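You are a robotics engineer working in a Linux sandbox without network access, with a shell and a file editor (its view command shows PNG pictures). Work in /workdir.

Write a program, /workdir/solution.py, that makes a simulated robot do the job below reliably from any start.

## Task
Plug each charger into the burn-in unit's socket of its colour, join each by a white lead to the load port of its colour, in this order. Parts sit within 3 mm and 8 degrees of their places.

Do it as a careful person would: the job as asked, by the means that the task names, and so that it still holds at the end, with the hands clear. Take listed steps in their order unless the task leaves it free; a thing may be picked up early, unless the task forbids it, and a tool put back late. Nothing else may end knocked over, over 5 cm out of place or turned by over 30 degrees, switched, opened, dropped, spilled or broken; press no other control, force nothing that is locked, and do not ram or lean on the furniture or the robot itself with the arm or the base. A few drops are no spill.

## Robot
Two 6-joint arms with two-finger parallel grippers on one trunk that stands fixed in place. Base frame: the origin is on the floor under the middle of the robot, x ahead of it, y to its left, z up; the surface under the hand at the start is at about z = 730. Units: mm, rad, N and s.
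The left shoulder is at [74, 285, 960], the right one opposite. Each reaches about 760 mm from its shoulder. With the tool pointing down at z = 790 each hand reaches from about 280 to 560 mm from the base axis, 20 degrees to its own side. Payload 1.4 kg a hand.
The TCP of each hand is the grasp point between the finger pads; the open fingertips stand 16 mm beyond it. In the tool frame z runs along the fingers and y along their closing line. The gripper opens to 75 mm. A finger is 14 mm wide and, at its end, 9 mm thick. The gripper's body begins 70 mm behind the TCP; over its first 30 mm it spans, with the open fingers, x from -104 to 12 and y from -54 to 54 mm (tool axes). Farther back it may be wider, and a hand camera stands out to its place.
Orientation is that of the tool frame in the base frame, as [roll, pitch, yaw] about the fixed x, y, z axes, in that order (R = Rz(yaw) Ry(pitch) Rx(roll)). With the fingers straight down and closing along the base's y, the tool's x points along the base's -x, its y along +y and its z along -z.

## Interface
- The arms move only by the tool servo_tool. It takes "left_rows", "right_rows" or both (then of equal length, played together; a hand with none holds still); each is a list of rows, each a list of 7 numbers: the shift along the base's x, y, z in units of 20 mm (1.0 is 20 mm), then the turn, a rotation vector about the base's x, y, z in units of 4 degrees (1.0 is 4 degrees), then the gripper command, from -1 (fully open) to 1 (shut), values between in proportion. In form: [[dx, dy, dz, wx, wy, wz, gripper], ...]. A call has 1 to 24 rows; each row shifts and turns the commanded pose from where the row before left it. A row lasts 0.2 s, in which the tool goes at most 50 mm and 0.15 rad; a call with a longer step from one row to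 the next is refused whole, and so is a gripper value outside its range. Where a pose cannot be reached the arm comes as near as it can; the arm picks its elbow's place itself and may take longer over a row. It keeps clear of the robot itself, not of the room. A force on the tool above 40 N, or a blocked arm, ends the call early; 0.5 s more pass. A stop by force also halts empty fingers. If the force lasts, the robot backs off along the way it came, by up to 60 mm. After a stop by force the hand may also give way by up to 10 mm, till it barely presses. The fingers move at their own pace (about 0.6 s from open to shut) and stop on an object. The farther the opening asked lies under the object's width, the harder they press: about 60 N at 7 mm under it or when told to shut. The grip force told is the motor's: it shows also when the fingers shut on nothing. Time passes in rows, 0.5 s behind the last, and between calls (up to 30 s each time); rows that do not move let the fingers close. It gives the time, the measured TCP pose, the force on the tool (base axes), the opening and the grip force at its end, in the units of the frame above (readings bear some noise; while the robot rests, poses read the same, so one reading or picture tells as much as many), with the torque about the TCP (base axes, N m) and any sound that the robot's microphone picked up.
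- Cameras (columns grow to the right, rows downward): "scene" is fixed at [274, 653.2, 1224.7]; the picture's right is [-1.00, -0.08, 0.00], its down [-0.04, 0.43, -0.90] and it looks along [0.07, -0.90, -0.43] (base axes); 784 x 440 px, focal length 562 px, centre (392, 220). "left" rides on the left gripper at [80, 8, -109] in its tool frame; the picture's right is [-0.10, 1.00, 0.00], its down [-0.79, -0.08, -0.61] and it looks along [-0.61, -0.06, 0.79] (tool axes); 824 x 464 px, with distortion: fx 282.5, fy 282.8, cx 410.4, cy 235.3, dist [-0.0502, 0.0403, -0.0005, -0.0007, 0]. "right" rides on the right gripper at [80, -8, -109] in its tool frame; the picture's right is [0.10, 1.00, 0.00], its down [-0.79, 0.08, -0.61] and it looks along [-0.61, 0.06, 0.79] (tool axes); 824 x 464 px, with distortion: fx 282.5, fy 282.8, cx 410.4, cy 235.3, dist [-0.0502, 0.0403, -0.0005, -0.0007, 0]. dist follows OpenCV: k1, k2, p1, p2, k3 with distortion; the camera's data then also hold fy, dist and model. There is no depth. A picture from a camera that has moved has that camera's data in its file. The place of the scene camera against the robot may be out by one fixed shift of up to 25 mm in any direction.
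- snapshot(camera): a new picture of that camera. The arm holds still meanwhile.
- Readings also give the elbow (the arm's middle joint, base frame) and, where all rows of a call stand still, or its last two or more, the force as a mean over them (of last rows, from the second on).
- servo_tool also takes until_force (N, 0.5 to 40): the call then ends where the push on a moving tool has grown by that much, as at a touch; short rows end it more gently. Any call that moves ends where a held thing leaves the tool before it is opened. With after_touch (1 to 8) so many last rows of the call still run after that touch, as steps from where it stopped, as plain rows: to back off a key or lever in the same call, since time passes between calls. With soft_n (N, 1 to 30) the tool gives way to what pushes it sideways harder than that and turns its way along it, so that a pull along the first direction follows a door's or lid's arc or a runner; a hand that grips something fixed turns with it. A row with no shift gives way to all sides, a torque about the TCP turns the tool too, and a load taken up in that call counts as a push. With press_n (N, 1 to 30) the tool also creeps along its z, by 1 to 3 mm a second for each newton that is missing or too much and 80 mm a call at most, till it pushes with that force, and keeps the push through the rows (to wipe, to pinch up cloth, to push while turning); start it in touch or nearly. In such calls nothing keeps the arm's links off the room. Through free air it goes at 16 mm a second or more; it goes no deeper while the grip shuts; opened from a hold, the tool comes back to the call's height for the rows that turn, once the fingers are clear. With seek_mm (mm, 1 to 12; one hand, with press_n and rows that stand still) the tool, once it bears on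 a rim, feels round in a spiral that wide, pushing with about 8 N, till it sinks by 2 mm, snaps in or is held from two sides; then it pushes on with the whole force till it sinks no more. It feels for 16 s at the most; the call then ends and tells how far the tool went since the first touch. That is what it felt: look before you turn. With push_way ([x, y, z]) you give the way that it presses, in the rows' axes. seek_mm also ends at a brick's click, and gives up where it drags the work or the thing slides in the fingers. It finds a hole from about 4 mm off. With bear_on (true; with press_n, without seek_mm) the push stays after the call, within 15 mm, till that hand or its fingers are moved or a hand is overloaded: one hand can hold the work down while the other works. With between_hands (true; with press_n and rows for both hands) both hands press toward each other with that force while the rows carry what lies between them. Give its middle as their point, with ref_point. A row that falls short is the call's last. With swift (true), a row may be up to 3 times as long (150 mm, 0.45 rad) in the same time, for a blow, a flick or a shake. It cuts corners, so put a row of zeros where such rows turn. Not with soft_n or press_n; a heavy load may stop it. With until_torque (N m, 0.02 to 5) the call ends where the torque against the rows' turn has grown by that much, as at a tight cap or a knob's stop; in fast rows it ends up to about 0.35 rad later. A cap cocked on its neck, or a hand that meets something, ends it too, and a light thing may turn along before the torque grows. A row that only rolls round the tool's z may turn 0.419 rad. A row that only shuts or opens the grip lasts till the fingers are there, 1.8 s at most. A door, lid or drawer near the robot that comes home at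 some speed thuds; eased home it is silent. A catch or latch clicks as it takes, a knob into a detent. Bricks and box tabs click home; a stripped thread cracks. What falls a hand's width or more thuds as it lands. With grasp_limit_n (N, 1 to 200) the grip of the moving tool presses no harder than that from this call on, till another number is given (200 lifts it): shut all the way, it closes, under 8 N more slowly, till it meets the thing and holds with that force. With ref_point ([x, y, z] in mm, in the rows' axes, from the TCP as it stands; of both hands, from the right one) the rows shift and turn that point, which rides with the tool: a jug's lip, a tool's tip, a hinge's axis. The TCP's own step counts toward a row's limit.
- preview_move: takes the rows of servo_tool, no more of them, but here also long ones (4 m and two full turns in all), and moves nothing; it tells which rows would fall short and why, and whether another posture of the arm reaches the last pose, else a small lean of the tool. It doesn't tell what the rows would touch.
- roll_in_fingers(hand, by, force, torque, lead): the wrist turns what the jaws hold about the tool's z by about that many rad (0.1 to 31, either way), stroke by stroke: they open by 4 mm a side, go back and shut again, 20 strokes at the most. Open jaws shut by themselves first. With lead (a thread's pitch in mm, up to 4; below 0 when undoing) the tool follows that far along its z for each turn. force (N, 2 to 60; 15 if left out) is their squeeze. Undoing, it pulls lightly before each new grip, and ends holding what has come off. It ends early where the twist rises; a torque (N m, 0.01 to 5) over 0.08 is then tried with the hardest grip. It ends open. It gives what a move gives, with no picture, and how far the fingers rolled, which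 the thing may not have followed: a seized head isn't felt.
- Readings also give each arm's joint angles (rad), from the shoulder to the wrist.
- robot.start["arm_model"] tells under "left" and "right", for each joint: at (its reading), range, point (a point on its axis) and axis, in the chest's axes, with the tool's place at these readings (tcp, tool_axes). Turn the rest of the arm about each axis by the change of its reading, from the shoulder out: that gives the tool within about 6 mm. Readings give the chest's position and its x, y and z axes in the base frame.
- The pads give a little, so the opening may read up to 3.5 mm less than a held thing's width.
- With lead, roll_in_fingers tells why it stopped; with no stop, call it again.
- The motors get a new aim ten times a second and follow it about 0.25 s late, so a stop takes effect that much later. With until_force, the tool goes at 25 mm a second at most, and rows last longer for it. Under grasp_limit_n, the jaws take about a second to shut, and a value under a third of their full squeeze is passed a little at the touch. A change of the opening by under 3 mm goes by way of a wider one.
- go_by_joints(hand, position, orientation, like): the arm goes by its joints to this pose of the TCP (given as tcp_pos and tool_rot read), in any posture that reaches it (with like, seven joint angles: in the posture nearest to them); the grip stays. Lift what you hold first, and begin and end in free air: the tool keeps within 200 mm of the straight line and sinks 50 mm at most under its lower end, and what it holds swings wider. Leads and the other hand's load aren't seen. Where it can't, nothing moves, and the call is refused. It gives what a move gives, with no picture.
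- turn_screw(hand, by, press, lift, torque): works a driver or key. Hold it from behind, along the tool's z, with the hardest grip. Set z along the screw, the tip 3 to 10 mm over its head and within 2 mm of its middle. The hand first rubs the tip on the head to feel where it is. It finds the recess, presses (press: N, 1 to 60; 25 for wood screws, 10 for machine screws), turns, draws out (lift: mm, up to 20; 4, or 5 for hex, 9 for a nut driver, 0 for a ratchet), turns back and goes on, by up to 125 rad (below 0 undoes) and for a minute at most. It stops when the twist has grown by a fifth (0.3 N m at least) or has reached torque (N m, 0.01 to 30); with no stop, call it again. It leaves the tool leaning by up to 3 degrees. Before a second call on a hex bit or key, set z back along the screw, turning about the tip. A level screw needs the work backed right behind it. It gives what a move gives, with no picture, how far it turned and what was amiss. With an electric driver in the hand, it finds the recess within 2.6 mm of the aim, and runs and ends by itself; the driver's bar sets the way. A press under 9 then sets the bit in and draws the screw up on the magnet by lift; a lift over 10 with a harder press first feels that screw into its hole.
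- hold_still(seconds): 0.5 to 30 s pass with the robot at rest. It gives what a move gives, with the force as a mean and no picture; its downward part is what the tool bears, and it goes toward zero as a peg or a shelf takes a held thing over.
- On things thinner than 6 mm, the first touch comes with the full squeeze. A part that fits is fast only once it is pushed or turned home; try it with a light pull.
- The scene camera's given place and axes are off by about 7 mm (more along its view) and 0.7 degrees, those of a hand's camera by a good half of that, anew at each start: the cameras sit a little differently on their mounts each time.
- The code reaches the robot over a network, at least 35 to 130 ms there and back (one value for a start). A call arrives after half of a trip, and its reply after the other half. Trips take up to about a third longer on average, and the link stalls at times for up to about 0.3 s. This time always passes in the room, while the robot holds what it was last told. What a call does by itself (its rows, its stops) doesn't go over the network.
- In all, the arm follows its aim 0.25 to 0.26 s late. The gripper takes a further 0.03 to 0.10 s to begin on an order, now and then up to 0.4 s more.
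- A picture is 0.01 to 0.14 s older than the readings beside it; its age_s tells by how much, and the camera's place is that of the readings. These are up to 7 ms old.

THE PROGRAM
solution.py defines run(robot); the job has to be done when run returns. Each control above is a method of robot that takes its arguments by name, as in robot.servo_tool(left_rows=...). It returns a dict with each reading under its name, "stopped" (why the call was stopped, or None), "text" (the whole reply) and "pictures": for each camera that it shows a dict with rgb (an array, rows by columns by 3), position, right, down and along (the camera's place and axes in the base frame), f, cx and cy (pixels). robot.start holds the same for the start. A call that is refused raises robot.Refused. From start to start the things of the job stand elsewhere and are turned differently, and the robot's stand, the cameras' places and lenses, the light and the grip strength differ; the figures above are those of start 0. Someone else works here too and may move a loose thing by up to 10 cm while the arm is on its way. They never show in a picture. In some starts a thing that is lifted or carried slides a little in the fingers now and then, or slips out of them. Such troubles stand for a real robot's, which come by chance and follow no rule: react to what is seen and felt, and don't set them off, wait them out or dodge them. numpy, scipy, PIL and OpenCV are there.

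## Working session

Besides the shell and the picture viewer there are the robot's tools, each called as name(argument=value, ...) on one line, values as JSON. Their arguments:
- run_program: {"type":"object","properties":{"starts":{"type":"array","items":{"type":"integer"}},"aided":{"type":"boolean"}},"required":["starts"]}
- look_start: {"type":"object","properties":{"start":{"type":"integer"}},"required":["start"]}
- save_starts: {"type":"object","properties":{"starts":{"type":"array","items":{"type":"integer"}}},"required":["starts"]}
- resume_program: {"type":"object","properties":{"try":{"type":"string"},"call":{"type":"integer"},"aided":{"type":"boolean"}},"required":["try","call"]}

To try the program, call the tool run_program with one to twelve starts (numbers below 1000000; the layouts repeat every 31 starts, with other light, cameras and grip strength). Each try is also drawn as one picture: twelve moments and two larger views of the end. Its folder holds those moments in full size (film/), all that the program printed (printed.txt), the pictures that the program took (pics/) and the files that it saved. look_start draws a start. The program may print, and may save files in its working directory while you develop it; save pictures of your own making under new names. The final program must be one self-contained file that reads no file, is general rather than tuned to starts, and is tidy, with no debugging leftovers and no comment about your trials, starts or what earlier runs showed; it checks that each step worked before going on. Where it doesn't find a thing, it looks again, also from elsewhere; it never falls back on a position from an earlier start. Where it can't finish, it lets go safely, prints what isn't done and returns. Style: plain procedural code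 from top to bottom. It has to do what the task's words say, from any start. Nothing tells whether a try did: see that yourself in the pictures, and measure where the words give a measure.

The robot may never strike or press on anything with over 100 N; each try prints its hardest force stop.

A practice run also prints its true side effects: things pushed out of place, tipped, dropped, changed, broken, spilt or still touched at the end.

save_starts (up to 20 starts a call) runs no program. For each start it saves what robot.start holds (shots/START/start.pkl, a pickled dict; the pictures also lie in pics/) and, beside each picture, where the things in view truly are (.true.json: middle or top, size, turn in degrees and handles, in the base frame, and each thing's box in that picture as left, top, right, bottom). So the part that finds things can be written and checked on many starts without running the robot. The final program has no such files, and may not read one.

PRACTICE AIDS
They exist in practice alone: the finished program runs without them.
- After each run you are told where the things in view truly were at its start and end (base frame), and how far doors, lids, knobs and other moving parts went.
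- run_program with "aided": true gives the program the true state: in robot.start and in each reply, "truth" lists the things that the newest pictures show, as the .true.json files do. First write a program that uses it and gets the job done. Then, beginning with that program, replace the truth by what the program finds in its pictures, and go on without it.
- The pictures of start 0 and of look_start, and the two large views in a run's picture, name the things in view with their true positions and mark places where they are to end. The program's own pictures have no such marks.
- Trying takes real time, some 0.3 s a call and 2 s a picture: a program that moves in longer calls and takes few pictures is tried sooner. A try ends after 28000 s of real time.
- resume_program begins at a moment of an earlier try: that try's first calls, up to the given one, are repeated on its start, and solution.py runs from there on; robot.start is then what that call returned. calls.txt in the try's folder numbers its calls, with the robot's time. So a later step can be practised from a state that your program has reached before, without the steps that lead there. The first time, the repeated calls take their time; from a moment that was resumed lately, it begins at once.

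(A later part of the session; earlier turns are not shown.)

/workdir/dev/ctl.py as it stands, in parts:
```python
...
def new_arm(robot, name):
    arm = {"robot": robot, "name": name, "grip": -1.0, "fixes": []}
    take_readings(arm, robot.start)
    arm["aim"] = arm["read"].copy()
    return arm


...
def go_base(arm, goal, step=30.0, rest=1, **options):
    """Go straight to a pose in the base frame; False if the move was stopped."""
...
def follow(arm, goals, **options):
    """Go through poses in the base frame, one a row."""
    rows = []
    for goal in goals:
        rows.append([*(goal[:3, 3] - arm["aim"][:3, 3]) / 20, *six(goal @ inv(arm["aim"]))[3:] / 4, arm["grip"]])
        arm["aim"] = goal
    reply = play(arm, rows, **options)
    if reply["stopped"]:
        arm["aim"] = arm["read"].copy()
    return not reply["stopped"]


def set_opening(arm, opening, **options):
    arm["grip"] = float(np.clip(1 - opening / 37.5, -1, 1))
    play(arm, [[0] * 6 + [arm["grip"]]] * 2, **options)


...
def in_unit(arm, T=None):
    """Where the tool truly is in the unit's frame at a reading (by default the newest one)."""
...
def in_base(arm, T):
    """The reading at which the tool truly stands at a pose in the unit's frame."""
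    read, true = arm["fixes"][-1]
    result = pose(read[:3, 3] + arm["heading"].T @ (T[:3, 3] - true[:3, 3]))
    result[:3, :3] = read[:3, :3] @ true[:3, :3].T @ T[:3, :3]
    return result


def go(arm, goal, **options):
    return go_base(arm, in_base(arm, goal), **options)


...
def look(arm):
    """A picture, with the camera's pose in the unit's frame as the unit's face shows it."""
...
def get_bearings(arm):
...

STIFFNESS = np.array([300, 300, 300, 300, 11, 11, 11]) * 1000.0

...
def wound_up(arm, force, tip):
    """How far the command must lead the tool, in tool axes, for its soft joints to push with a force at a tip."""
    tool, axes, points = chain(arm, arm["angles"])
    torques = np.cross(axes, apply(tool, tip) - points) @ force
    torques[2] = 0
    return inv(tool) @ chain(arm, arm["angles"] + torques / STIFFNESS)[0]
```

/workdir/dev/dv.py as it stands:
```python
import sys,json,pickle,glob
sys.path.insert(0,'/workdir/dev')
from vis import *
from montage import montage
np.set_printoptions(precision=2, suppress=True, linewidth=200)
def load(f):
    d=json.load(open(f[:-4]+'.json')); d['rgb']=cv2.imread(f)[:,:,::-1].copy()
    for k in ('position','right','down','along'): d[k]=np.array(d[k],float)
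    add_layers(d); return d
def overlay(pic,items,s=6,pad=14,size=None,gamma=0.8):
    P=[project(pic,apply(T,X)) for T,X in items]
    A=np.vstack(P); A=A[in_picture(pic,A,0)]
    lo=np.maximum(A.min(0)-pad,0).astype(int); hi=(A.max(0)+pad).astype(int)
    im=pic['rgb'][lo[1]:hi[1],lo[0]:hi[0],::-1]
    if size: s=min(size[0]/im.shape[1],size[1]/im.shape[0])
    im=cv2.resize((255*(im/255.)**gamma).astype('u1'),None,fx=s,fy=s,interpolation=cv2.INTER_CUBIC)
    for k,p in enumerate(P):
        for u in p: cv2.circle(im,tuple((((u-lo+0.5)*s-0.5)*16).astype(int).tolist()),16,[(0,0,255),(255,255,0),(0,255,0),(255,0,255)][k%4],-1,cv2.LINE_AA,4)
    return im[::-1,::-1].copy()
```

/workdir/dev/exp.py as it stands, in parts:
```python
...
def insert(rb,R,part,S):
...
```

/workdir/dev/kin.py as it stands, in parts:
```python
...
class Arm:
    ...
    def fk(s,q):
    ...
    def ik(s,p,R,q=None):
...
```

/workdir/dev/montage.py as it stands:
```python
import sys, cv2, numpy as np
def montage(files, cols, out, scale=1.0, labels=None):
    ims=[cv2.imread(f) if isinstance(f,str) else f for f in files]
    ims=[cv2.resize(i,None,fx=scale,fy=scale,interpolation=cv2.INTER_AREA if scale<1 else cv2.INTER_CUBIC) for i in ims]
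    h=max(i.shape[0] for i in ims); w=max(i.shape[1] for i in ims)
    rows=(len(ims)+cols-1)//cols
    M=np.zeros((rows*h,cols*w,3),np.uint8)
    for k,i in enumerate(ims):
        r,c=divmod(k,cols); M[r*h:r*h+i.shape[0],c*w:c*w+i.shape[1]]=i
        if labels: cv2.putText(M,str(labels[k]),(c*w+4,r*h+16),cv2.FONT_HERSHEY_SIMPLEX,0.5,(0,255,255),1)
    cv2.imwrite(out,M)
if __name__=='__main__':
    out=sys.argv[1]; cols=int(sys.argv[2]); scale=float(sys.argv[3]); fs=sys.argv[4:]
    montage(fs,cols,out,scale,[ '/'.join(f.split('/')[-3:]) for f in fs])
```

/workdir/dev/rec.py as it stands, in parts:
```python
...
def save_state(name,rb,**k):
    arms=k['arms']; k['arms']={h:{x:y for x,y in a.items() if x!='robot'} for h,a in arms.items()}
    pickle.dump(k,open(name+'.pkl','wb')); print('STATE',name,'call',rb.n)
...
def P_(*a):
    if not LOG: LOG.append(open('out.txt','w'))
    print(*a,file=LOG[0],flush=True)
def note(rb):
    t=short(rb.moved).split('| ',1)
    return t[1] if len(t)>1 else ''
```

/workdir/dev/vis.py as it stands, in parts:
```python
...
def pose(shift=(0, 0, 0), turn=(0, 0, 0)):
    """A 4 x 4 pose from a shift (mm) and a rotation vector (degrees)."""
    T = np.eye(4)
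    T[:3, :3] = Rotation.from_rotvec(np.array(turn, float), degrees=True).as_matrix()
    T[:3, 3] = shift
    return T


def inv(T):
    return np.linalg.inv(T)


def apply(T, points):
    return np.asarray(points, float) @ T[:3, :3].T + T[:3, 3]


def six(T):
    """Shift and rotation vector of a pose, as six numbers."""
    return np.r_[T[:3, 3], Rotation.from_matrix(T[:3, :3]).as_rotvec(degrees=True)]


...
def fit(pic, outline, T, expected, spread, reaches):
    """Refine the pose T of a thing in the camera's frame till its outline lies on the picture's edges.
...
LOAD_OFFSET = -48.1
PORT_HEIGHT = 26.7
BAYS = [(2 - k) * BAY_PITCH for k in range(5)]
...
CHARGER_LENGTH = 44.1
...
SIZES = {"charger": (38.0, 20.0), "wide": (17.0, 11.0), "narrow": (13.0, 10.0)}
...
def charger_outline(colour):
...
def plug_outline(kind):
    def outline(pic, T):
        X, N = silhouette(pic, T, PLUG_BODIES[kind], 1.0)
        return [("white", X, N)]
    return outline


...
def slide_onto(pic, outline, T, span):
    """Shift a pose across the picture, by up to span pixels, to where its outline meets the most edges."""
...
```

View /workdir/runs/011_start1/film.png

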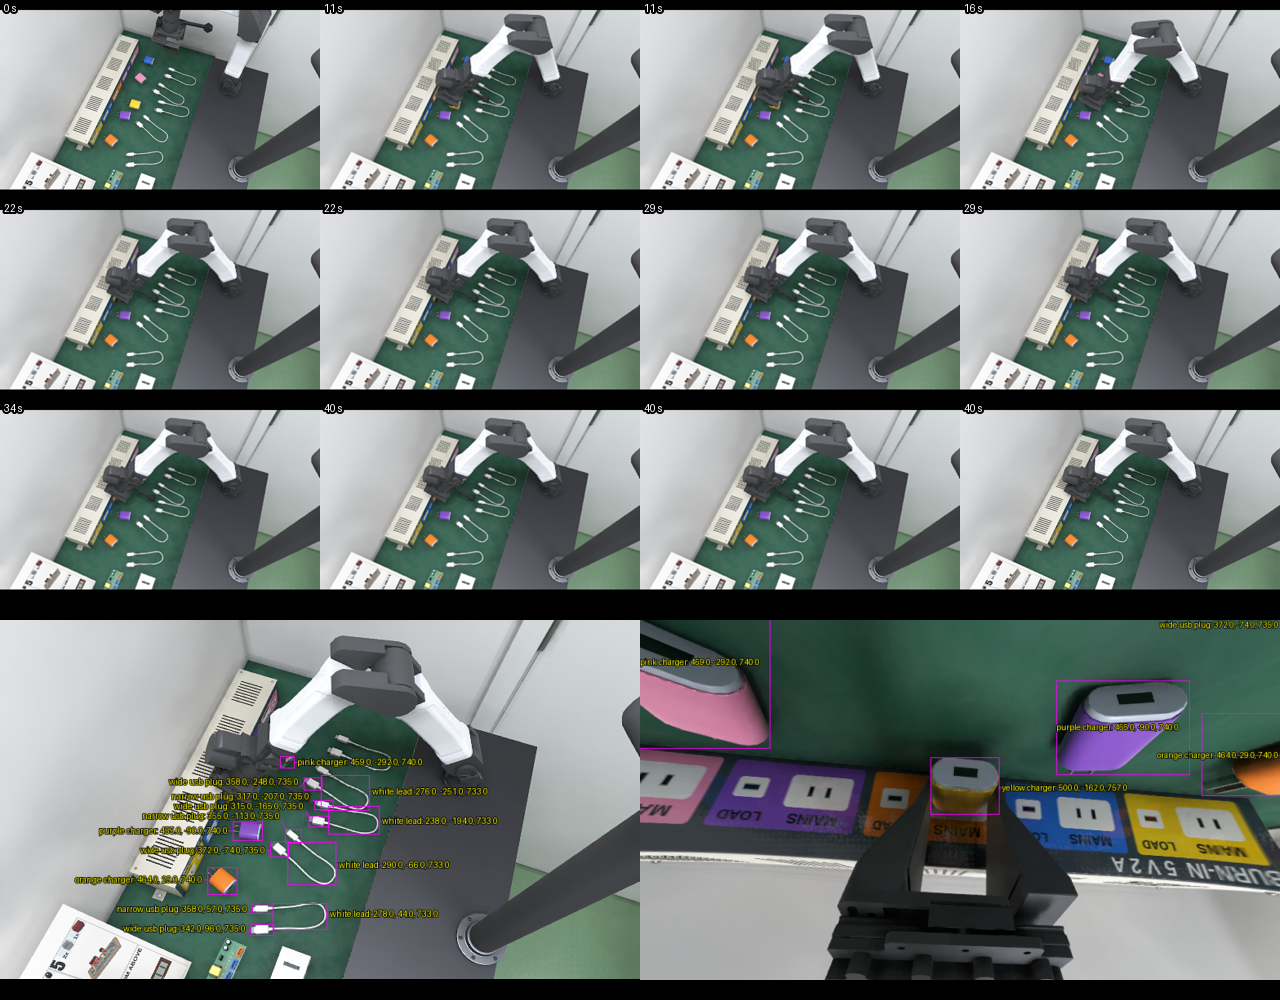

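```bash
cd /workdir; cat > dev/t3.py <<'E'
import sys; sys.path.insert(0,'dev')
from dv import *
from kin import Arm
idx=[0,1,3,4,5,6]
run=sys.argv[1]; h='right'
st,log=pickle.load(open(run+'/log.pkl','rb'))
arm=pickle.load(open(sorted(glob.glob(run+'/s[0-9].pkl'))[-1],'rb'))['arms'][h]
A=Arm(st['arm_model'][h])
def rd(r):
    T=pose(r[h+'_tcp_pos']); T[:3,:3]=Rotation.from_euler('xyz',r[h+'_tool_rot']).as_matrix(); return T
reps=[r for n,k,r in log if n=='servo_tool']
fx=arm['fixes']
read0,true0=fx[5]
B=pose(); B[:3,:3]=arm['heading'].T; B[:3,3]=read0[:3,3]-B[:3,:3]@true0[:3,3]
R0=None; qp=None
for read,true in fx:
    r=min(reps,key=lambda r:np.abs(rd(r)-read).sum())
    q=np.array(r[h+'_joint angles'])[idx]; p,R,J,_=A.fk(q)
    T=B@true
    d=np.r_[T[:3,3]-read[:3,3],np.radians(six(T@inv(read))[3:]-six(B@true0@inv(read0))[3:])]
    dq=np.degrees(np.linalg.solve(J,d))
    print('%5.1f'%r['time_s'],'dp',d[:3],'dq',dq,'move',np.degrees(q-qp) if qp is not None else '',r[h+'_contact_force'][0],'edge',apply(inv(true),(0,true[1,3],74.3))[::2])
    qp=q
E
python3 dev/t3.py runs/011_start0 | sed 's/  */ /g'; python3 dev/t3.py runs/010_start6 | sed 's/  */ /g' | tail -22
```

```text
 6.1 dp [-1.86 2.54 -3.57] dq [ 1.23 0.99 -0.39 0.54 1.59 0.57] move 0.0 edge [-71.92 192.67]
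 11.3 dp [-1.37 1.84 -0.22] dq [ 0.3 0.01 -0.03 0.21 0.13 0.15] move [ -6.3 43.2 -42.28 12.38 -21.6 -17.02] -3.1 edge [-53.35 30.91]
 13.4 dp [-0.03 -0.35 0.37] dq [-0.1 0.01 -0.22 0.4 -0.14 0.07] move [ 0.29 4.7 0.52 -3.9 0.4 -0.11] 0.0 edge [-72.02 1.36]
 15.2 dp [-0.01 -0.6 -0.02] dq [-0.07 -0.02 0.04 0.01 0.02 0.05] move [ 0.52 1.78 0.57 -2.06 0.4 0.11] -1.1 edge [-80.07 -9.34]
 16.8 dp [ 0.11 -0.66 -0.15] dq [-0.07 -0.06 0.25 -0.35 0.01 -0.02] move [ 0. 0.8 0.11 -1.15 0. 0. ] 0.7 edge [-82.42 -13.79]
 18.9 dp [0. 0. 0.] dq [ 0. -0. -0. 0. -0. -0.] move [ 0. 0. 0.11 -0.17 0.11 -0.11] -2.0 edge [-82.13 -13.92]
 20.3 dp [-0.94 -0.34 -0.96] dq [-0.03 0.16 -0.2 0.46 -0.07 0.03] move [ 0. -3.67 -1.03 4.58 0. 0. ] 2.1 edge [-69.91 7.62]
 22.4 dp [-0.28 -2.95 -0.33] dq [-0.24 0.26 -0.77 1.39 0.1 -0.21] move [ 4.01 5.67 -9.11 4.98 12.78 23.43] -2.0 edge [-60.92 -2.86]
 24.3 dp [-0.6 -1.03 -0.02] dq [-0.06 0.32 -0.98 1.55 -0.02 -0.32] move [-0.23 0.92 -1.49 0.23 0.11 0.17] -2.6 edge [-56.38 -5.7 ]
 26.6 dp [-2.18 0.59 -0.21] dq [ 0.13 0.23 -0.8 1.54 -0.16 -0.25] move [-0.4 0.57 -0.97 0.57 -0.11 0. ] -4.4 edge [-55.32 -7.9 ]
 30.8 dp [-2.5 1.1 -0.89] dq [ 0.21 0.26 -0.64 1.28 -0.12 -0.23] move [-0.17 0.4 -0.4 0.4 -0.4 -0.06] -2.0 edge [-56.33 -10.35]
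 35.0 dp [-2.66 1.08 -1. ] dq [ 0.19 0.25 -0.59 1.24 -0.19 -0.27] move [-0.11 0. -0.11 0.11 -0.17 0. ] -4.2 edge [-56.28 -10.45]
 39.1 dp [-2.71 0.91 -1.3 ] dq [ 0.13 0.38 -0.85 1.59 -0.33 -0.3 ] move [ 0. 0.11 -0.11 0.11 0.06 0. ] -3.7 edge [-56.29 -10.84]
 43.2 dp [-2.62 0.73 -1.05] dq [ 0.16 0.33 -0.79 1.54 -0.17 -0.22] move [0. 0.11 0. 0. 0.23 0.06] -4.5 edge [-56.42 -11.02]
 47.5 dp [-2.43 0.52 -0.95] dq [ 0.09 0.4 -1. 1.79 -0.31 -0.28] move [ 0.11 0. -0.29 0.29 0. 0. ] -3.0 edge [-56.15 -11.06]
 51.9 dp [-0.5 -2.39 -1.22] dq [-0.22 0.38 -0.72 1.21 -0.04 -0.29] move [ 1.2 -6.53 5.21 1.09 0.11 0.52] 2.2 edge [-59.24 20.79]
 54.0 dp [-0.21 -1.25 -1.01] dq [-0.02 0.63 -1.05 1.56 0.25 -0.17] move [ 7.05 -17.99 27.79 -4.3 7.39 14.73] 1.5 edge [-157.56 79.08]
 56.2 dp [ 0.24 -0.55 -0.8 ] dq [ 0.12 0.49 -0.85 1.15 0.45 -0.17] move [ 0. 4.3 2.69 -7.68 0.06 0.57] -0.3 edge [-170.5 57.09]
 58.0 dp [ 0.32 -0.56 -1.74] dq [ 0.15 0.57 -0.54 0.48 0.5 -0.33] move [ 0. 2.41 0.8 -2.92 0. 0. ] -0.7 edge [-179.89 44.73]
 59.5 dp [ 0.41 -0.17 -2.6 ] dq [ 0.31 0.74 -0.46 0.12 0.8 -0.12] move [-0.06 0.69 0.63 -2.06 -0.06 -1.38] -1.5 edge [-181.49 42.47]
 61.1 dp [ 0.6 -0.75 -2.97] dq [ 0.24 0.74 -0.22 -0.31 0.8 -0.27] move [ 0.06 0. 0.06 -0.11 0. 0. ] -0.3 edge [-181.9 42.55]
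 62.5 dp [-1.13 0.05 -3.18] dq [ 0.46 0.74 -0.32 0.26 0.8 -0.02] move [-0.17 -5.56 -0.57 6.02 -1.03 -1.15] -0.6 edge [-171.81 66.57]
 64.8 dp [-1.01 0.1 -0.79] dq [ 0.23 0.32 -0.66 1.09 0.42 -0.15] move [ -4.98 14.5 -22.52 2.98 -3.21 -8.48] -3.0 edge [-86.42 20.29]
 66.4 dp [-1.16 0.27 -0.74] dq [ 0.25 0.3 -0.67 1.12 0.4 -0.19] move [-0.34 0.69 0.11 -0.97 0. -0.4 ] -1.5 edge [-86.72 15.55]
 68.7 dp [-0.89 0.24 -1.06] dq [ 0.16 0.4 -0.88 1.35 0.21 -0.21] move [-0.57 0.92 -2.64 -1.32 0. -0.92] 0.5 edge [-65.94 14.2 ]
 70.5 dp [-0.44 -0.57 -1.74] dq [ 0.08 0.53 -1.07 1.56 0.3 -0.19] move [-0.29 1.66 -2.69 -2.52 1.72 -0.06] 0.6 edge [-43.59 8.63]
 72.3 dp [-0.01 -2.57 -2.6 ] dq [-0.16 0.63 -1.06 1.57 0.26 -0.25] move [ 0.17 0.23 0.34 0.11 0. -1.09] 1.9 edge [-48.25 6.37]
 74.1 dp [-1.36 -1.18 -2.93] dq [ 0.03 0.66 -1.1 1.75 0.18 -0.28] move [-0.8 1.26 -4.3 4.18 -1.6 0.29] 0.2 edge [-41.3 3.3]
 75.8 dp [-1.4 -1.63 -2.52] dq [-0.08 0.58 -1.03 1.71 -0.01 -0.26] move [-0.4 0.63 -2.23 3.04 -1.2 -0.63] 1.0 edge [-40.5 2.5]
 77.5 dp [-3.08 0.13 -3.2 ] dq [ 0.16 0.56 -0.81 1.57 -0.04 -0.27] move [-0.4 0.92 -2.01 2.06 -0.69 -0.06] -2.1 edge [-41.13 -0.04]
 79.9 dp [-1.79 1.37 1.26] dq [ 0.1 0.22 -0.97 1.52 -0.38 -0.14] move [ -1.89 6.36 -13.18 15.41 -5.33 -1.03] -1.6 edge [-39.85 -11.4 ]
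 83.0 dp [-0.77 -2.23 -0.6 ] dq [-0.24 0.37 -0.78 1.25 -0.18 -0.21] move [ 1.09 -6.36 4.87 1.09 -0.06 0.63] 2.7 edge [-44.93 19.71]
 35.5 dp [-1.02 0.01 0.1 ] dq [-0.03 -0.21 0.37 -0.19 -0.29 -0.23] move [ 0.11 0.29 -0.46 -0.06 0.17 0. ] -2.2 edge [-54.13 -6.33]
 37.3 dp [-1.76 1.74 -0.52] dq [ 0.18 -0.07 0.22 -0.05 -0.28 -0.12] move [-0.17 0.06 -0.4 0.46 0. 0. ] -0.3 edge [-53.96 -6.42]
 38.9 dp [-2.83 1.81 -0.89] dq [ 0.25 -0.16 0.46 -0.11 -0.25 -0.15] move [ 0. -0.06 0.17 -0.57 0.11 0.06] -3.3 edge [-53.53 -6.73]
 40.6 dp [-3.2 2.07 -1.22] dq [ 0.25 -0.14 0.47 -0.09 -0.37 -0.11] move [-0.23 0.06 -0.52 0.57 -0.4 -0.06] -6.9 edge [-53.17 -6.86]
 42.3 dp [-3.52 2.16 -1.62] dq [ 0.27 -0.01 0.24 0.23 -0.39 -0.2 ] move [-0.11 0. 0. 0. -0.11 0.06] -3.1 edge [-53.04 -6.91]
 44.0 dp [-4.17 2.1 -2.44] dq [ 0.28 0.05 0.3 0.25 -0.42 -0.18] move [-0.06 -0.06 0.11 -0.29 -0.11 0. ] -4.6 edge [-52.76 -7.09]
 45.8 dp [-4.61 2.19 -2.96] dq [ 0.29 0.14 0.18 0.47 -0.5 -0.16] move [ 0. -0.11 0. -0.11 0. 0. ] -3.3 edge [-52.52 -7.1 ]
 47.5 dp [-4.93 2.19 -2.99] dq [ 0.27 0.14 0.14 0.61 -0.6 -0.2 ] move [ 0. 0. -0.11 -0.06 0. 0. ] -5.3 edge [-51.79 -6.92]
 49.1 dp [-5.42 1.79 -3.05] dq [ 0.24 -0. 0.42 0.43 -0.66 -0.33] move [ 0. -0.29 0.92 -1.83 0.34 -0.29] -5.8 edge [-49.75 -6.79]
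 50.9 dp [-5.48 1.81 -3.4 ] dq [ 0.25 0.06 0.36 0.49 -0.66 -0.33] move [ 0. -0.29 1.32 -2.18 0.06 0. ] -3.5 edge [-49.23 -7.04]
 52.5 dp [-6.19 2.16 -3.88] dq [ 0.34 0.07 0.43 0.51 -0.57 -0.28] move [-0.11 -0.23 0.4 -0.69 0.11 -0.11] -4.4 edge [-49.16 -6.91]
 54.2 dp [-6.52 1.82 -4.07] dq [ 0.29 0.06 0.44 0.61 -0.69 -0.37] move [ 0. 0. 0. -0.11 0. -0.17] -7.6 edge [-48.78 -6.73]
 56.0 dp [-7.14 2.14 -4.51] dq [ 0.4 0.02 0.67 0.4 -0.51 -0.32] move [-0.11 -0.17 0.4 -0.69 0.11 0. ] -6.7 edge [-48.4 -6.19]
 57.7 dp [-7.9 2.46 -4.81] dq [ 0.42 0.05 0.54 0.75 -0.67 -0.36] move [ 0. -0.52 1.09 -1.6 0. -0.4 ] -7.2 edge [-47.71 -5.22]
 59.4 dp [-8.39 2.26 -4.92] dq [ 0.39 0.02 0.47 1.04 -0.78 -0.38] move [ 0.23 -0.8 2.52 -3.72 0.69 -0.69] -10.5 edge [-47.87 -3.55]
 61.3 dp [-6.16 -0.61 0.55] dq [ 0.62 -1.43 3.67 -3.65 1.23 0.06] move [ 1.2 -0.23 3.9 -4.98 1.89 -0.11] -0.3 edge [-53.33 2.73]
 62.8 dp [-4.6 -2.14 0.95] dq [ 0.59 -1.69 4.57 -5.17 1.85 0.05] move [ 0.17 0.34 -1.55 2.46 -0.17 0.17] 1.6 edge [-52.88 2.39]
 64.3 dp [-0.23 -2.29 1.65] dq [ 0.04 -0.89 2.12 -2.65 0.73 -0.35] move [ 0. 0.17 -0.57 1.03 -0.23 0. ] 2.8 edge [-50.22 -1.05]
 65.9 dp [ 1.3 -1.99 2.23] dq [-0.16 -0.4 0.51 -0.7 0.27 -0.29] move [ 0.52 -0.4 2.41 -3.72 1.09 0.11] 6.8 edge [-50.75 -1.37]
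 67.4 dp [-0.63 -1.52 0.63] dq [-0.1 -0.35 0.67 -0.6 -0.02 -0.34] move [ 0. -0.52 1.32 -2.06 0.23 0.11] 7.5 edge [-51.64 -0.52]
 68.8 dp [-0.86 -1.1 0.39] dq [-0.07 -0.35 0.77 -0.76 -0.09 -0.39] move [ 0.11 0. 0. 1.6 -0.11 0. ] 1.8 edge [-57.41 0.1 ]
 70.8 dp [-1.18 -0.47 0.9 ] dq [-0.06 -0.38 0.42 -0.11 -0.31 -0.31] move [ 1.15 -6.88 4.7 2.01 0.52 0.69] 2.3 edge [-52.19 34.29]
```

```bash
cd /workdir; ls runs/011_start0/pics | grep png | tr '\n' ' '; python3 - <<'E'
import cv2,numpy as np,glob
fs=sorted(glob.glob('runs/011_start0/pics/*right.png'))
print(len(fs))
sel=[fs[i] for i in (16,18,19,21,22,23,32,34,35,37,38,40)]
ims=[]
for f in sel:
    im=cv2.imread(f)[::-1,::-1]
    c=im[190:350,330:510] if f not in (sel[0],sel[6]) else im[290:450,330:510]
    c=cv2.resize(c,None,fx=2.2,fy=2.2,interpolation=cv2.INTER_CUBIC)
    cv2.putText(c,f[-13:-4],(4,14),0,0.5,(0,255,255),1); ims.append(c)
cv2.imwrite('dev/m.png',np.vstack([np.hstack(ims[i:i+4]) for i in (0,4,8)]))
E
python3 dev/montage.py dev/a.png 2 1 runs/011_start0/pics/057_scene.png runs/011_start0/pics/082_scene.png
```

```text
000_left.png 000_right.png 000_scene.png 004_right.png 007_right.png 009_right.png 011_right.png 014_right.png 016_right.png 018_right.png 021_right.png 023_right.png 025_right.png 028_right.png 030_right.png 033_right.png 035_right.png 038_right.png 042_right.png 045_right.png 047_right.png 049_right.png 052_right.png 054_right.png 056_right.png 057_scene.png 059_right.png 061_right.png 064_right.png 066_right.png 068_right.png 071_right.png 073_right.png 075_right.png 078_right.png 081_right.png 082_scene.png 084_right.png 087_right.png 089_right.png 091_right.png 093_right.png 096_right.png 098_right.png 101_right.png 103_right.png 106_right.png 108_right.png 111_right.png 113_right.png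 116_right.png 120_right.png 121_scene.png 48
```

View /workdir/dev/m.png

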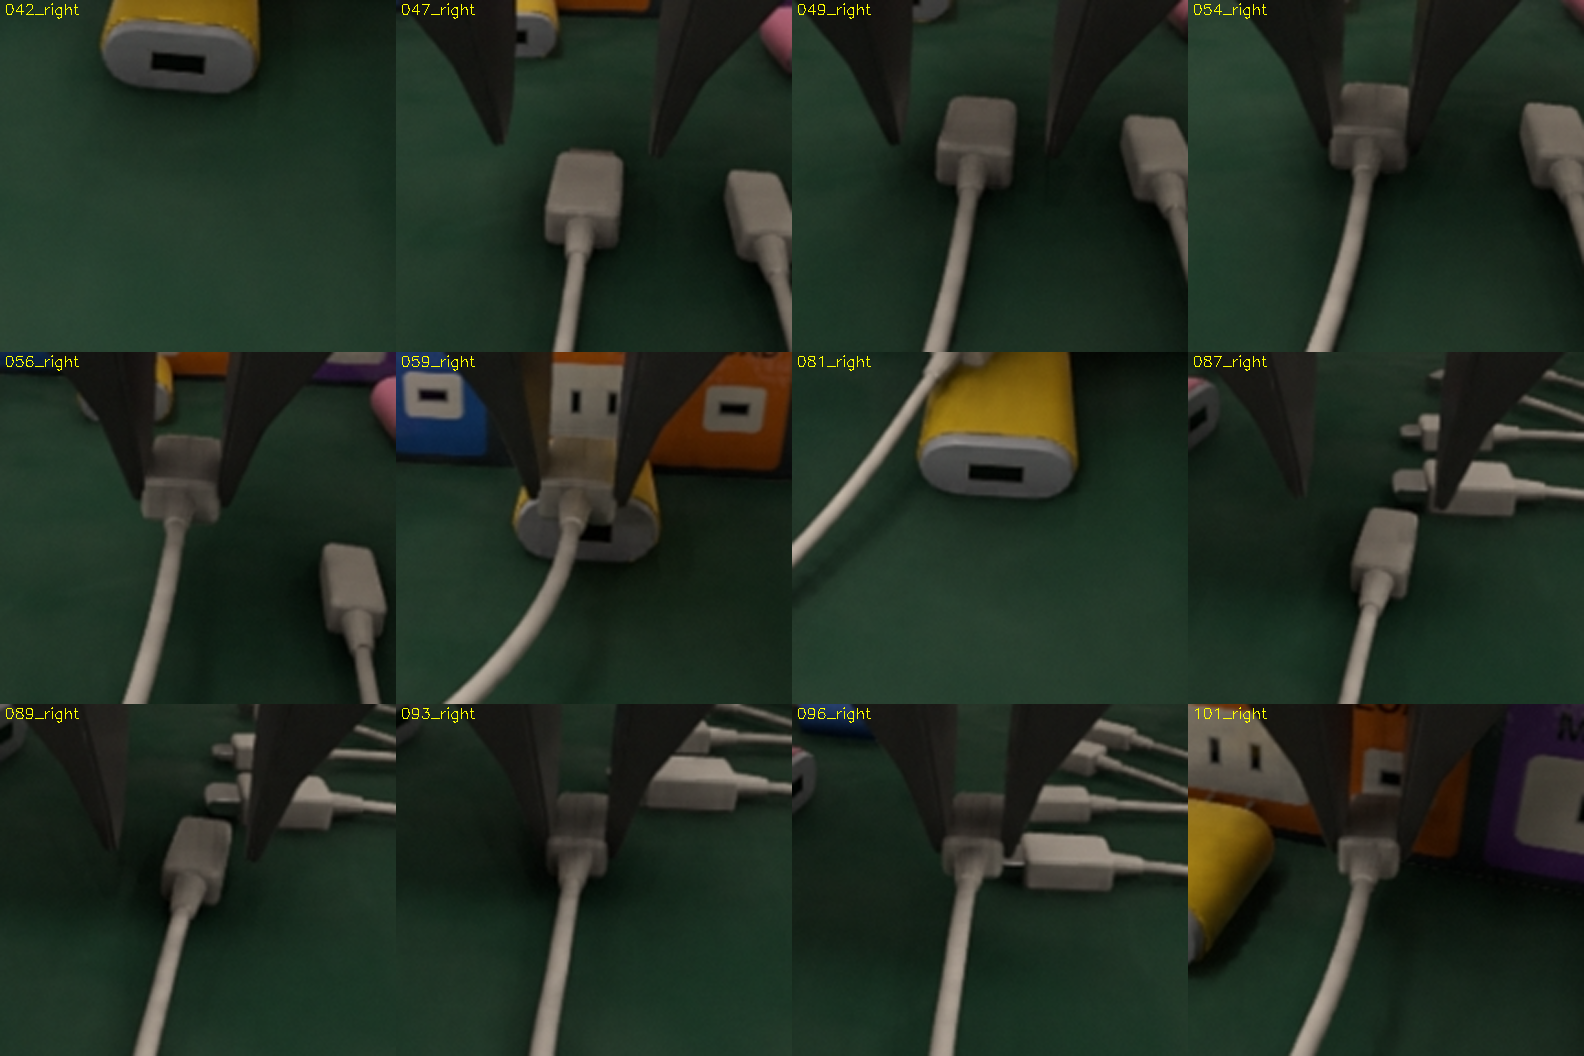

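View /workdir/dev/a.png

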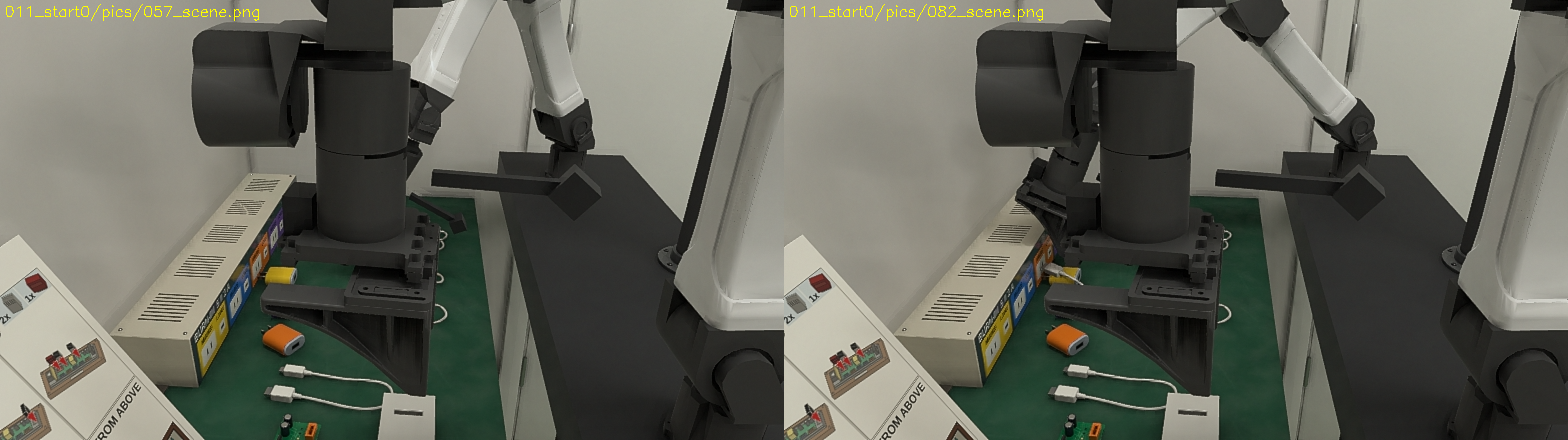

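```bash
cd /workdir; cat > dev/t4.py <<'E'
import sys; sys.path.insert(0,'dev')
from dv import *
from kin import Arm
def tool_pose(shift,tilt,yaw=0): return pose(shift,(0,0,yaw))@pose(turn=(0,180-tilt,0))
st=pickle.load(open('shots/1/start.pkl','rb'))
for h in ('right','left'):
  A=Arm(st['arm_model'][h])
  for x in (490,545):
    for tilt in (35,45):
        s=''
        for y in ((-450,-300,-100,0,50,100,150) if h=='right' else (-150,-100,-50,0,100,200)):
            T=tool_pose((x,y,767),tilt); q,e=A.ik(T[:3,3],T[:3,:3])
            s+=' y%d:%s(%d|%d,%d,%d)'%(y,'ok' if e<1 else 'X%d'%e,*np.degrees(q[[2,3,4,5]]))
        print(h,x,tilt,s)
for k in list(range(20)):
    st=pickle.load(open(f'shots/{k}/start.pkl','rb'))
    th={}
    for c in ('scene','left','right'):
        for t in json.load(open(f'shots/{k}/pics/000_{c}.true.json'))['things']: th[(t['name'],tuple(t['centre']))]=t
    th=list(th.values())
    ch=sorted([t for t in th if 'charger' in t['name']],key=lambda t:-t['centre'][1])
    wd=sorted([t for t in th if 'wide' in t['name']],key=lambda t:-t['centre'][1])
    f=lambda t:'(%d,%d,%d)'%(t['centre'][0],t['centre'][1],(t['yaw']+90+180)%360-180)
    print(k,np.array(st['arm_model']['right']['point'][0])+st['chest position'],' '.join(map(f,ch)),'|',' '.join(map(f,wd)))
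E
python3 dev/t4.py
```

```text
right 490 35  y-450:ok(111|-1,77,-18) y-300:ok(120|-8,90,0) y-100:ok(104|3,105,23) y0:ok(83|16,111,33) y50:ok(68|25,113,37) y100:ok(46|37,114,41) y150:X14(19|51,116,44)
right 490 45  y-450:ok(121|-19,73,-17) y-300:ok(130|-27,90,0) y-100:ok(114|-14,110,22) y0:ok(95|0,117,31) y50:ok(81|8,120,35) y100:ok(64|19,122,39) y150:ok(34|36,124,42)
right 545 35  y-450:ok(95|5,79,-16) y-300:ok(103|0,90,0) y-100:ok(87|10,104,21) y0:ok(65|24,109,29) y50:ok(45|35,111,33) y100:X12(3|56,112,37) y150:X38(11|49,114,39)
right 545 45  y-450:ok(106|-13,75,-14) y-300:ok(115|-19,90,0) y-100:ok(100|-8,108,19) y0:ok(79|5,115,28) y50:ok(64|15,117,31) y100:ok(40|29,120,35) y150:X19(19|39,121,37)
left 490 35  y-150:X14(19|51,116,44) y-100:ok(46|37,114,41) y-50:ok(69|25,113,37) y0:ok(83|16,111,33) y100:ok(104|3,105,23) y200:ok(116|-5,98,12)
left 490 45  y-150:ok(34|36,124,42) y-100:ok(64|19,122,39) y-50:ok(81|8,120,35) y0:ok(95|0,117,31) y100:ok(114|-14,110,22) y200:ok(126|-24,101,11)
left 545 35  y-150:X39(10|50,114,39) y-100:X12(7|55,113,37) y-50:ok(45|35,111,33) y0:ok(65|24,109,29) y100:ok(87|10,104,21) y200:ok(100|2,97,10)
left 545 45  y-150:X19(19|39,121,37) y-100:ok(40|29,120,35) y-50:ok(64|15,117,31) y0:ok(79|5,115,28) y100:ok(100|-8,108,19) y200:ok(111|-16,99,10)
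0 [  60.  -300.1  919. ] (493,44,-32) (507,-26,3) (513,-128,23) (516,-240,-4) (503,-332,3) | (463,146,-6) (379,16,21) (401,-134,-9) (393,-220,9)
1 [  60.  -300.   919.3] (464,29,-19) (455,-90,12) (433,-155,3) (459,-292,-24) (458,-397,1) | (342,96,24) (372,-74,-21) (315,-165,5) (358,-248,-13)
2 [  60. -300.  919.] (496,70,-22) (491,-32,2) (491,-94,7) (506,-230,23) (518,-328,-10) | (416,79,-16) (405,-11,16) (398,-104,14) (392,-202,13)
3 [  60.2 -300.   919.2] (488,66,-2) (497,-58,-29) (486,-138,-9) (522,-251,-1) (500,-321,39) | (409,135,14) (421,0,1) (391,-113,-7) (410,-201,3)
4 [  60.1 -300.   918.9] (468,-42,-8) (441,-133,0) (446,-225,-16) (466,-336,-22) (454,-414,13) | (317,-21,31) (309,-124,18) (358,-231,25) (311,-301,25)
5 [  60.1 -300.1  919.1] (518,20,15) (497,-74,-4) (506,-188,12) (487,-293,15) (517,-358,-10) | (399,48,8) (354,-80,3) (388,-185,11) (373,-276,11)
6 [  59.9 -300.   919.1] (489,42,22) (500,-46,19) (502,-122,16) (517,-244,0) (500,-338,-20) | (438,144,8) (405,8,4) (398,-123,-12) (416,-229,3)
7 [  59.7 -300.1  919.2] (465,-21,6) (465,-114,16) (449,-198,-2) (459,-332,1) (440,-400,-8) | (329,3,29) (343,-110,4) (337,-213,-24) (361,-319,-9)
8 [  60.  -300.   918.9] (519,50,-4) (506,-34,16) (519,-125,2) (517,-233,-13) (515,-296,0) | (501,161,-1) (392,29,3) (414,-99,-4) (385,-213,3)
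9 [  60.1 -300.2  919.1] (480,41,-1) (492,-29,1) (493,-97,5) (491,-232,10) (514,-324,16) | (336,70,-14) (369,-25,19) (402,-132,0) (379,-235,23)
10 [  60.  -300.   919.2] (514,-63,-8) (500,-154,24) (494,-233,-25) (510,-382,8) (522,-446,-6) | (488,51,-23) (420,-36,-29) (380,-181,-4) (431,-320,-14)
11 [  60.1 -300.   918.9] (505,57,-18) (500,-46,-16) (502,-148,-13) (512,-235,-6) (498,-313,10) | (375,114,3) (390,15,13) (405,-125,-28) (436,-232,-27)
12 [  60.  -300.   919.1] (487,69,-14) (483,-83,3) (519,-155,-10) (517,-242,-10) (511,-340,-31) | (379,121,10) (376,-15,-9) (408,-107,-16) (410,-193,-14)
13 [  60.1 -300.   919.1] (465,-65,-2) (461,-129,10) (440,-197,-2) (462,-374,8) (453,-436,3) | (372,36,-38) (373,-53,-38) (333,-171,-16) (455,-269,-7)
14 [  60.1 -299.9  919. ] (509,63,25) (505,-42,9) (503,-109,-1) (491,-245,-39) (502,-327,9) | (353,78,-14) (433,-13,-10) (400,-124,17) (364,-240,26)
15 [  60.1 -300.   919.1] (496,34,-9) (502,-52,2) (489,-132,-15) (497,-235,-14) (508,-306,16) | (506,128,-18) (423,7,9) (412,-104,-15) (392,-214,-16)
16 [  60.  -300.   918.9] (510,65,12) (519,-47,10) (491,-111,12) (512,-206,25) (518,-327,3) | (435,83,-23) (356,-4,13) (411,-122,11) (434,-203,-7)
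17 [  59.8 -300.   919.1] (494,-3,-27) (494,-118,12) (520,-202,-3) (499,-295,-11) (488,-394,-19) | (347,10,-19) (397,-43,-21) (412,-151,16) (369,-233,6)
18 [  59.8 -300.   918.9] (516,38,0) (484,-23,4) (513,-117,11) (491,-256,21) (496,-329,-1) | (420,90,37) (382,33,6) (430,-76,-18) (370,-204,0)
19 [  59.9 -300.   919.1] (508,43,-13) (501,-26,0) (507,-91,-5) (499,-254,-8) (488,-331,-33) | (446,123,-35) (401,20,4) (417,-111,-16) (394,-222,-18)
```

```bash
cd /workdir; python3 - <<'E'
s=open('dev/ctl.py').read()
s=s.replace("[300, 300, 300, 300, 11, 11, 11]","[300, 300, 300, 300, 12, 12, 12]")
s=s.replace('''        rows.append([*(goal[:3, 3] - arm["aim"][:3, 3]) / 20, *six(goal @ inv(arm["aim"]))[3:] / 4, arm["grip"]])
''','''        shift, turn = goal[:3, 3] - arm["aim"][:3, 3], six(goal @ inv(arm["aim"]))[3:]
        n = int(1 + max(np.linalg.norm(shift) / 30, np.linalg.norm(turn) / 6))
        rows += [[*shift / n / 20, *turn / n / 4, arm["grip"]]] * n
''')
open('dev/ctl.py','w').write(s)
E
cat > dev/exp.py <<'E'

TIPS={'charger':16,'wide':10,'narrow':7}
GR={'charger':tool_pose((-35,0,9),40),'wide':tool_pose((-23,0,12.7),40),'narrow':tool_pose((-26.5,0,12.6),45)}
def take(rb,R,kind,o,P,name):
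    W,H=SIZES[kind]; G=GR[kind]
    R['grip']=1-(W+15)/37.5
    for up in (55,25,8,0,0):
        go(R,pose((0,0,up))@P@G,rest=2,step=30 if up==55 else 10)
        pic=look(R); E=inv(pic['camera'])@P
        T,q=fit(pic,o,slide_onto(pic,o,E,24 if up==55 else 6),E,(20,20,.3,.5,.5,10),(4,3,2,1.5))
        if up>20: P=pic['camera']@T
        off=six(inv(P)@in_unit(R)@inv(G))
        P_(rb.n,'part %.2f %.2f'%(q,pic['note'][0]),six(pic['camera']@T),'tool off',off,R['force'],name())
        if up==0 and np.abs(off[:3]).max()<1.5: break
    set_opening(R,0); P_(R['opening'],note(rb))
    held=six(G@inv(in_unit(R))@P)
    part=dict(kind=kind,o=o,held=inv(G)@pose((held[0],-0.2,held[2]),(0,held[4],0)),G=G,name=name)
    go(R,pose((0,0,28))@P@G); see(rb,R,part,np.eye(4))
    return part
def see(rb,R,part,S,tag=''):
    TIP=pose((TIPS[part['kind']],0,0)); o=part['o']
    pre=six(inv(S)@in_unit(R)@part['held']@TIP)
    pic=look(R); E=inv(R['mount'])@part['held']
    T,q=fit(pic,o,slide_onto(pic,o,E,2),E,(2,2,2,2,3,2) if part['kind']=='charger' else (.3,.5,1,.2,1,.1),(3,2,1.5))
    part['held']=R['mount']@T; e=six(inv(S)@pic['camera']@T@TIP)
    REC.append(dict(pic={k:v for k,v in pic.items() if k!='layers'},S=S,T=T,kind=part['kind'],tag=tag,mount=R['mount'],G=part['G'],n=rb.n,truth=part['name']()))
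    P_(rb.n,tag,'q %.2f %.2f'%(q,pic['note'][0]),'held',six(part['G']@part['held']),'TIP',e,'F',R['force'],rb.moved['right_ft_torque'][1],part['name'](),note(rb))
    return e
REC=[]
def insert(rb,R,part,S):
    full=TIPS[part['kind']]; TIP=pose((full,0,0))
    def cmd(x,y=0,z=0,F=0,w=(0,0,0)):
        tip=part['held']@TIP
        return in_base(R,S@pose((x,y,z),w)@inv(tip))@wound_up(R,F*R['heading'][0],tip[:3,3])
    go_base(R,cmd(-25,0,8),rest=2); e=see(rb,R,part,S)
    side=1 if R['angles'][0]>0 else -1
    follow(R,[cmd(-12,7*side)]*2+[cmd(-10,3*side),cmd(-9),cmd(-7),cmd(-5),cmd(-5)]); e=see(rb,R,part,S)
    goal=R['aim'].copy(); H=R['heading']
    def shifted(T,d): return pose(H.T@np.array(d,float))@T
    goal=shifted(goal,-e[:3]+(-1,0,0)); rng=np.random.default_rng(1); want=np.zeros(2)
    def at(x,y=0,z=0,F=0): return shifted(goal,(x,y,z))@wound_up(R,F*H[0],(part['held']@TIP)[:3,3])
    for k in range(16):
        follow(R,[at(-5),at(-7,7*side),at(-7,7*side),at(-7,3*side),at(-6),at(-4),at(-2),at(0),at(0,F=1),at(0,F=2),at(0,0,1,3),at(0,0,-1,4),at(0,F=4)]); e=see(rb,R,part,S,'peck')
        if e[0]>1.5: break
        want=rng.normal(size=2)*(0.4,0.7)*(k>1)
        goal=shifted(goal,np.r_[0,want-e[1:3]]*0.8)
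    if e[0]>1.5:
        F=4
        for k in range(12):
            x=e[0]; x1=min(x+2,full)
            follow(R,[cmd(x,F=F+1),cmd(x1,0,1,F=F+2),cmd(x1,0,-1,F=F+3),cmd(x1,F=F+3)]); F+=3; e=see(rb,R,part,S,'push %d'%F)
            if (e[0]>full-2.5 and F>=12 and e[0]-x<0.3) or F>20: break
            if e[0]-x>2: F=max(2,F-3)
        follow(R,[cmd(e[0],F=F*(1-j/4)) for j in range(1,5)]+[cmd(e[0])]); e=see(rb,R,part,S,'relax')
        follow(R,[cmd(e[0])]*2); e=see(rb,R,part,S,'relax')
    set_opening(R,SIZES[part['kind']][0]+12); P_(note(rb))
    go(R,pose((-20,0,30))@in_unit(R),step=10); pic=look(R); P_(rb.n,part['name']())
    pickle.dump(REC,open('rec.pkl','wb'))
    return pic
def things(rb,name): return [t for t in rb.last['truth'] if t['name'].startswith(name)]
def work(rb):
    arms={h:new_arm(rb,h) for h in ('left','right')}
    L,R=arms['left'],arms['right']
    go_base(L,tool_pose((300,330,970),0))
    pic=get_bearings(R)
    key=int(rb.start['truth'][0]['centre'][0])
    if key==513:
      for x,z,tl in ((340,750,40),(300,750,40),(300,750,20),(300,810,20),(300,810,0),(270,750,0),(270,810,0),(340,810,40),(370,810,40),(300,850,0),(340,850,20)):
        T=tool_pose((x,-200,z),tl)
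        r=rb.preview_move(right_rows=[[*(T[:3,3]-R['aim'][:3,3])/20,*six(T@inv(R['aim']))[3:]/4,-1]]); P_(x,z,tl,r['text'][:300])
    U=pose({1:(520.2,-162,730),6:(569.6,-111.4,730),0:(571.3,-111.8,730)}[{433:1,502:6,513:0}[key]])
    def lying(t,d,z): 
        P=inv(U)@pose(t['centre'],(0,0,t['yaw']+90))@pose((d,0,0)); return pose((P[0,3],P[1,3],z),(0,0,six(P)[5]))
    def tr(name,near=None):
        def f():
            ts=things(rb,name)
            if near is not None: ts=sorted(ts,key=lambda t:np.linalg.norm(apply(inv(U),t['centre'])-in_unit(R)[:3,3]))
            return (apply(inv(U),ts[0]['centre']),ts[0]['yaw']+90,ts[0].get('tilt')) if ts else None
        return f
    t=[t for t in rb.start['truth'] if 'yellow' in t['name']][0]
    o=charger_outline('yellow')
    part=take(rb,R,'charger',o,lying(t,14,10),tr('yellow'))
    S=pose((0,BAYS[2],PORT_HEIGHT)); pic=insert(rb,R,part,S)
    E=inv(pic['camera'])@S; T,q=fit(pic,o,slide_onto(pic,o,E,4),E,(2,2,2,2,3,2),(3,2,1.5)); C=pic['camera']@T; P_('charger',q,six(inv(S)@C))
    save_state('s1',rb,arms=arms)
    t=[t for t in rb.start['truth'] if 'wide' in t['name']][2]
    go(R,tool_pose((-120,0,80),40))
    part=take(rb,R,'wide',plug_outline('wide'),lying(t,12.5,5.5),tr('wide',1))
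    insert(rb,R,part,C@pose((-CHARGER_LENGTH,0,0)))
    go(R,tool_pose((-140,-30,100),0),rest=2); look(R)
    P_([(t['name'],t['centre'],t.get('yaw'),t.get('tilt')) for t in things(rb,'narrow')])
    save_state('s2',rb,arms=arms)
    t=min(things(rb,'narrow'),key=lambda t:abs(apply(inv(U),t['centre'])[1]+45))
    part=take(rb,R,'narrow',plug_outline('narrow'),lying(t,14,5),tr('narrow',1))
    insert(rb,R,part,S@pose((0,LOAD_OFFSET,0)))
    go(R,tool_pose((-140,-30,100),0),rest=2); look(R)
E
cat dev/vis.py dev/ctl.py dev/rec.py dev/exp.py > solution.py
```

```text
(no output)
```

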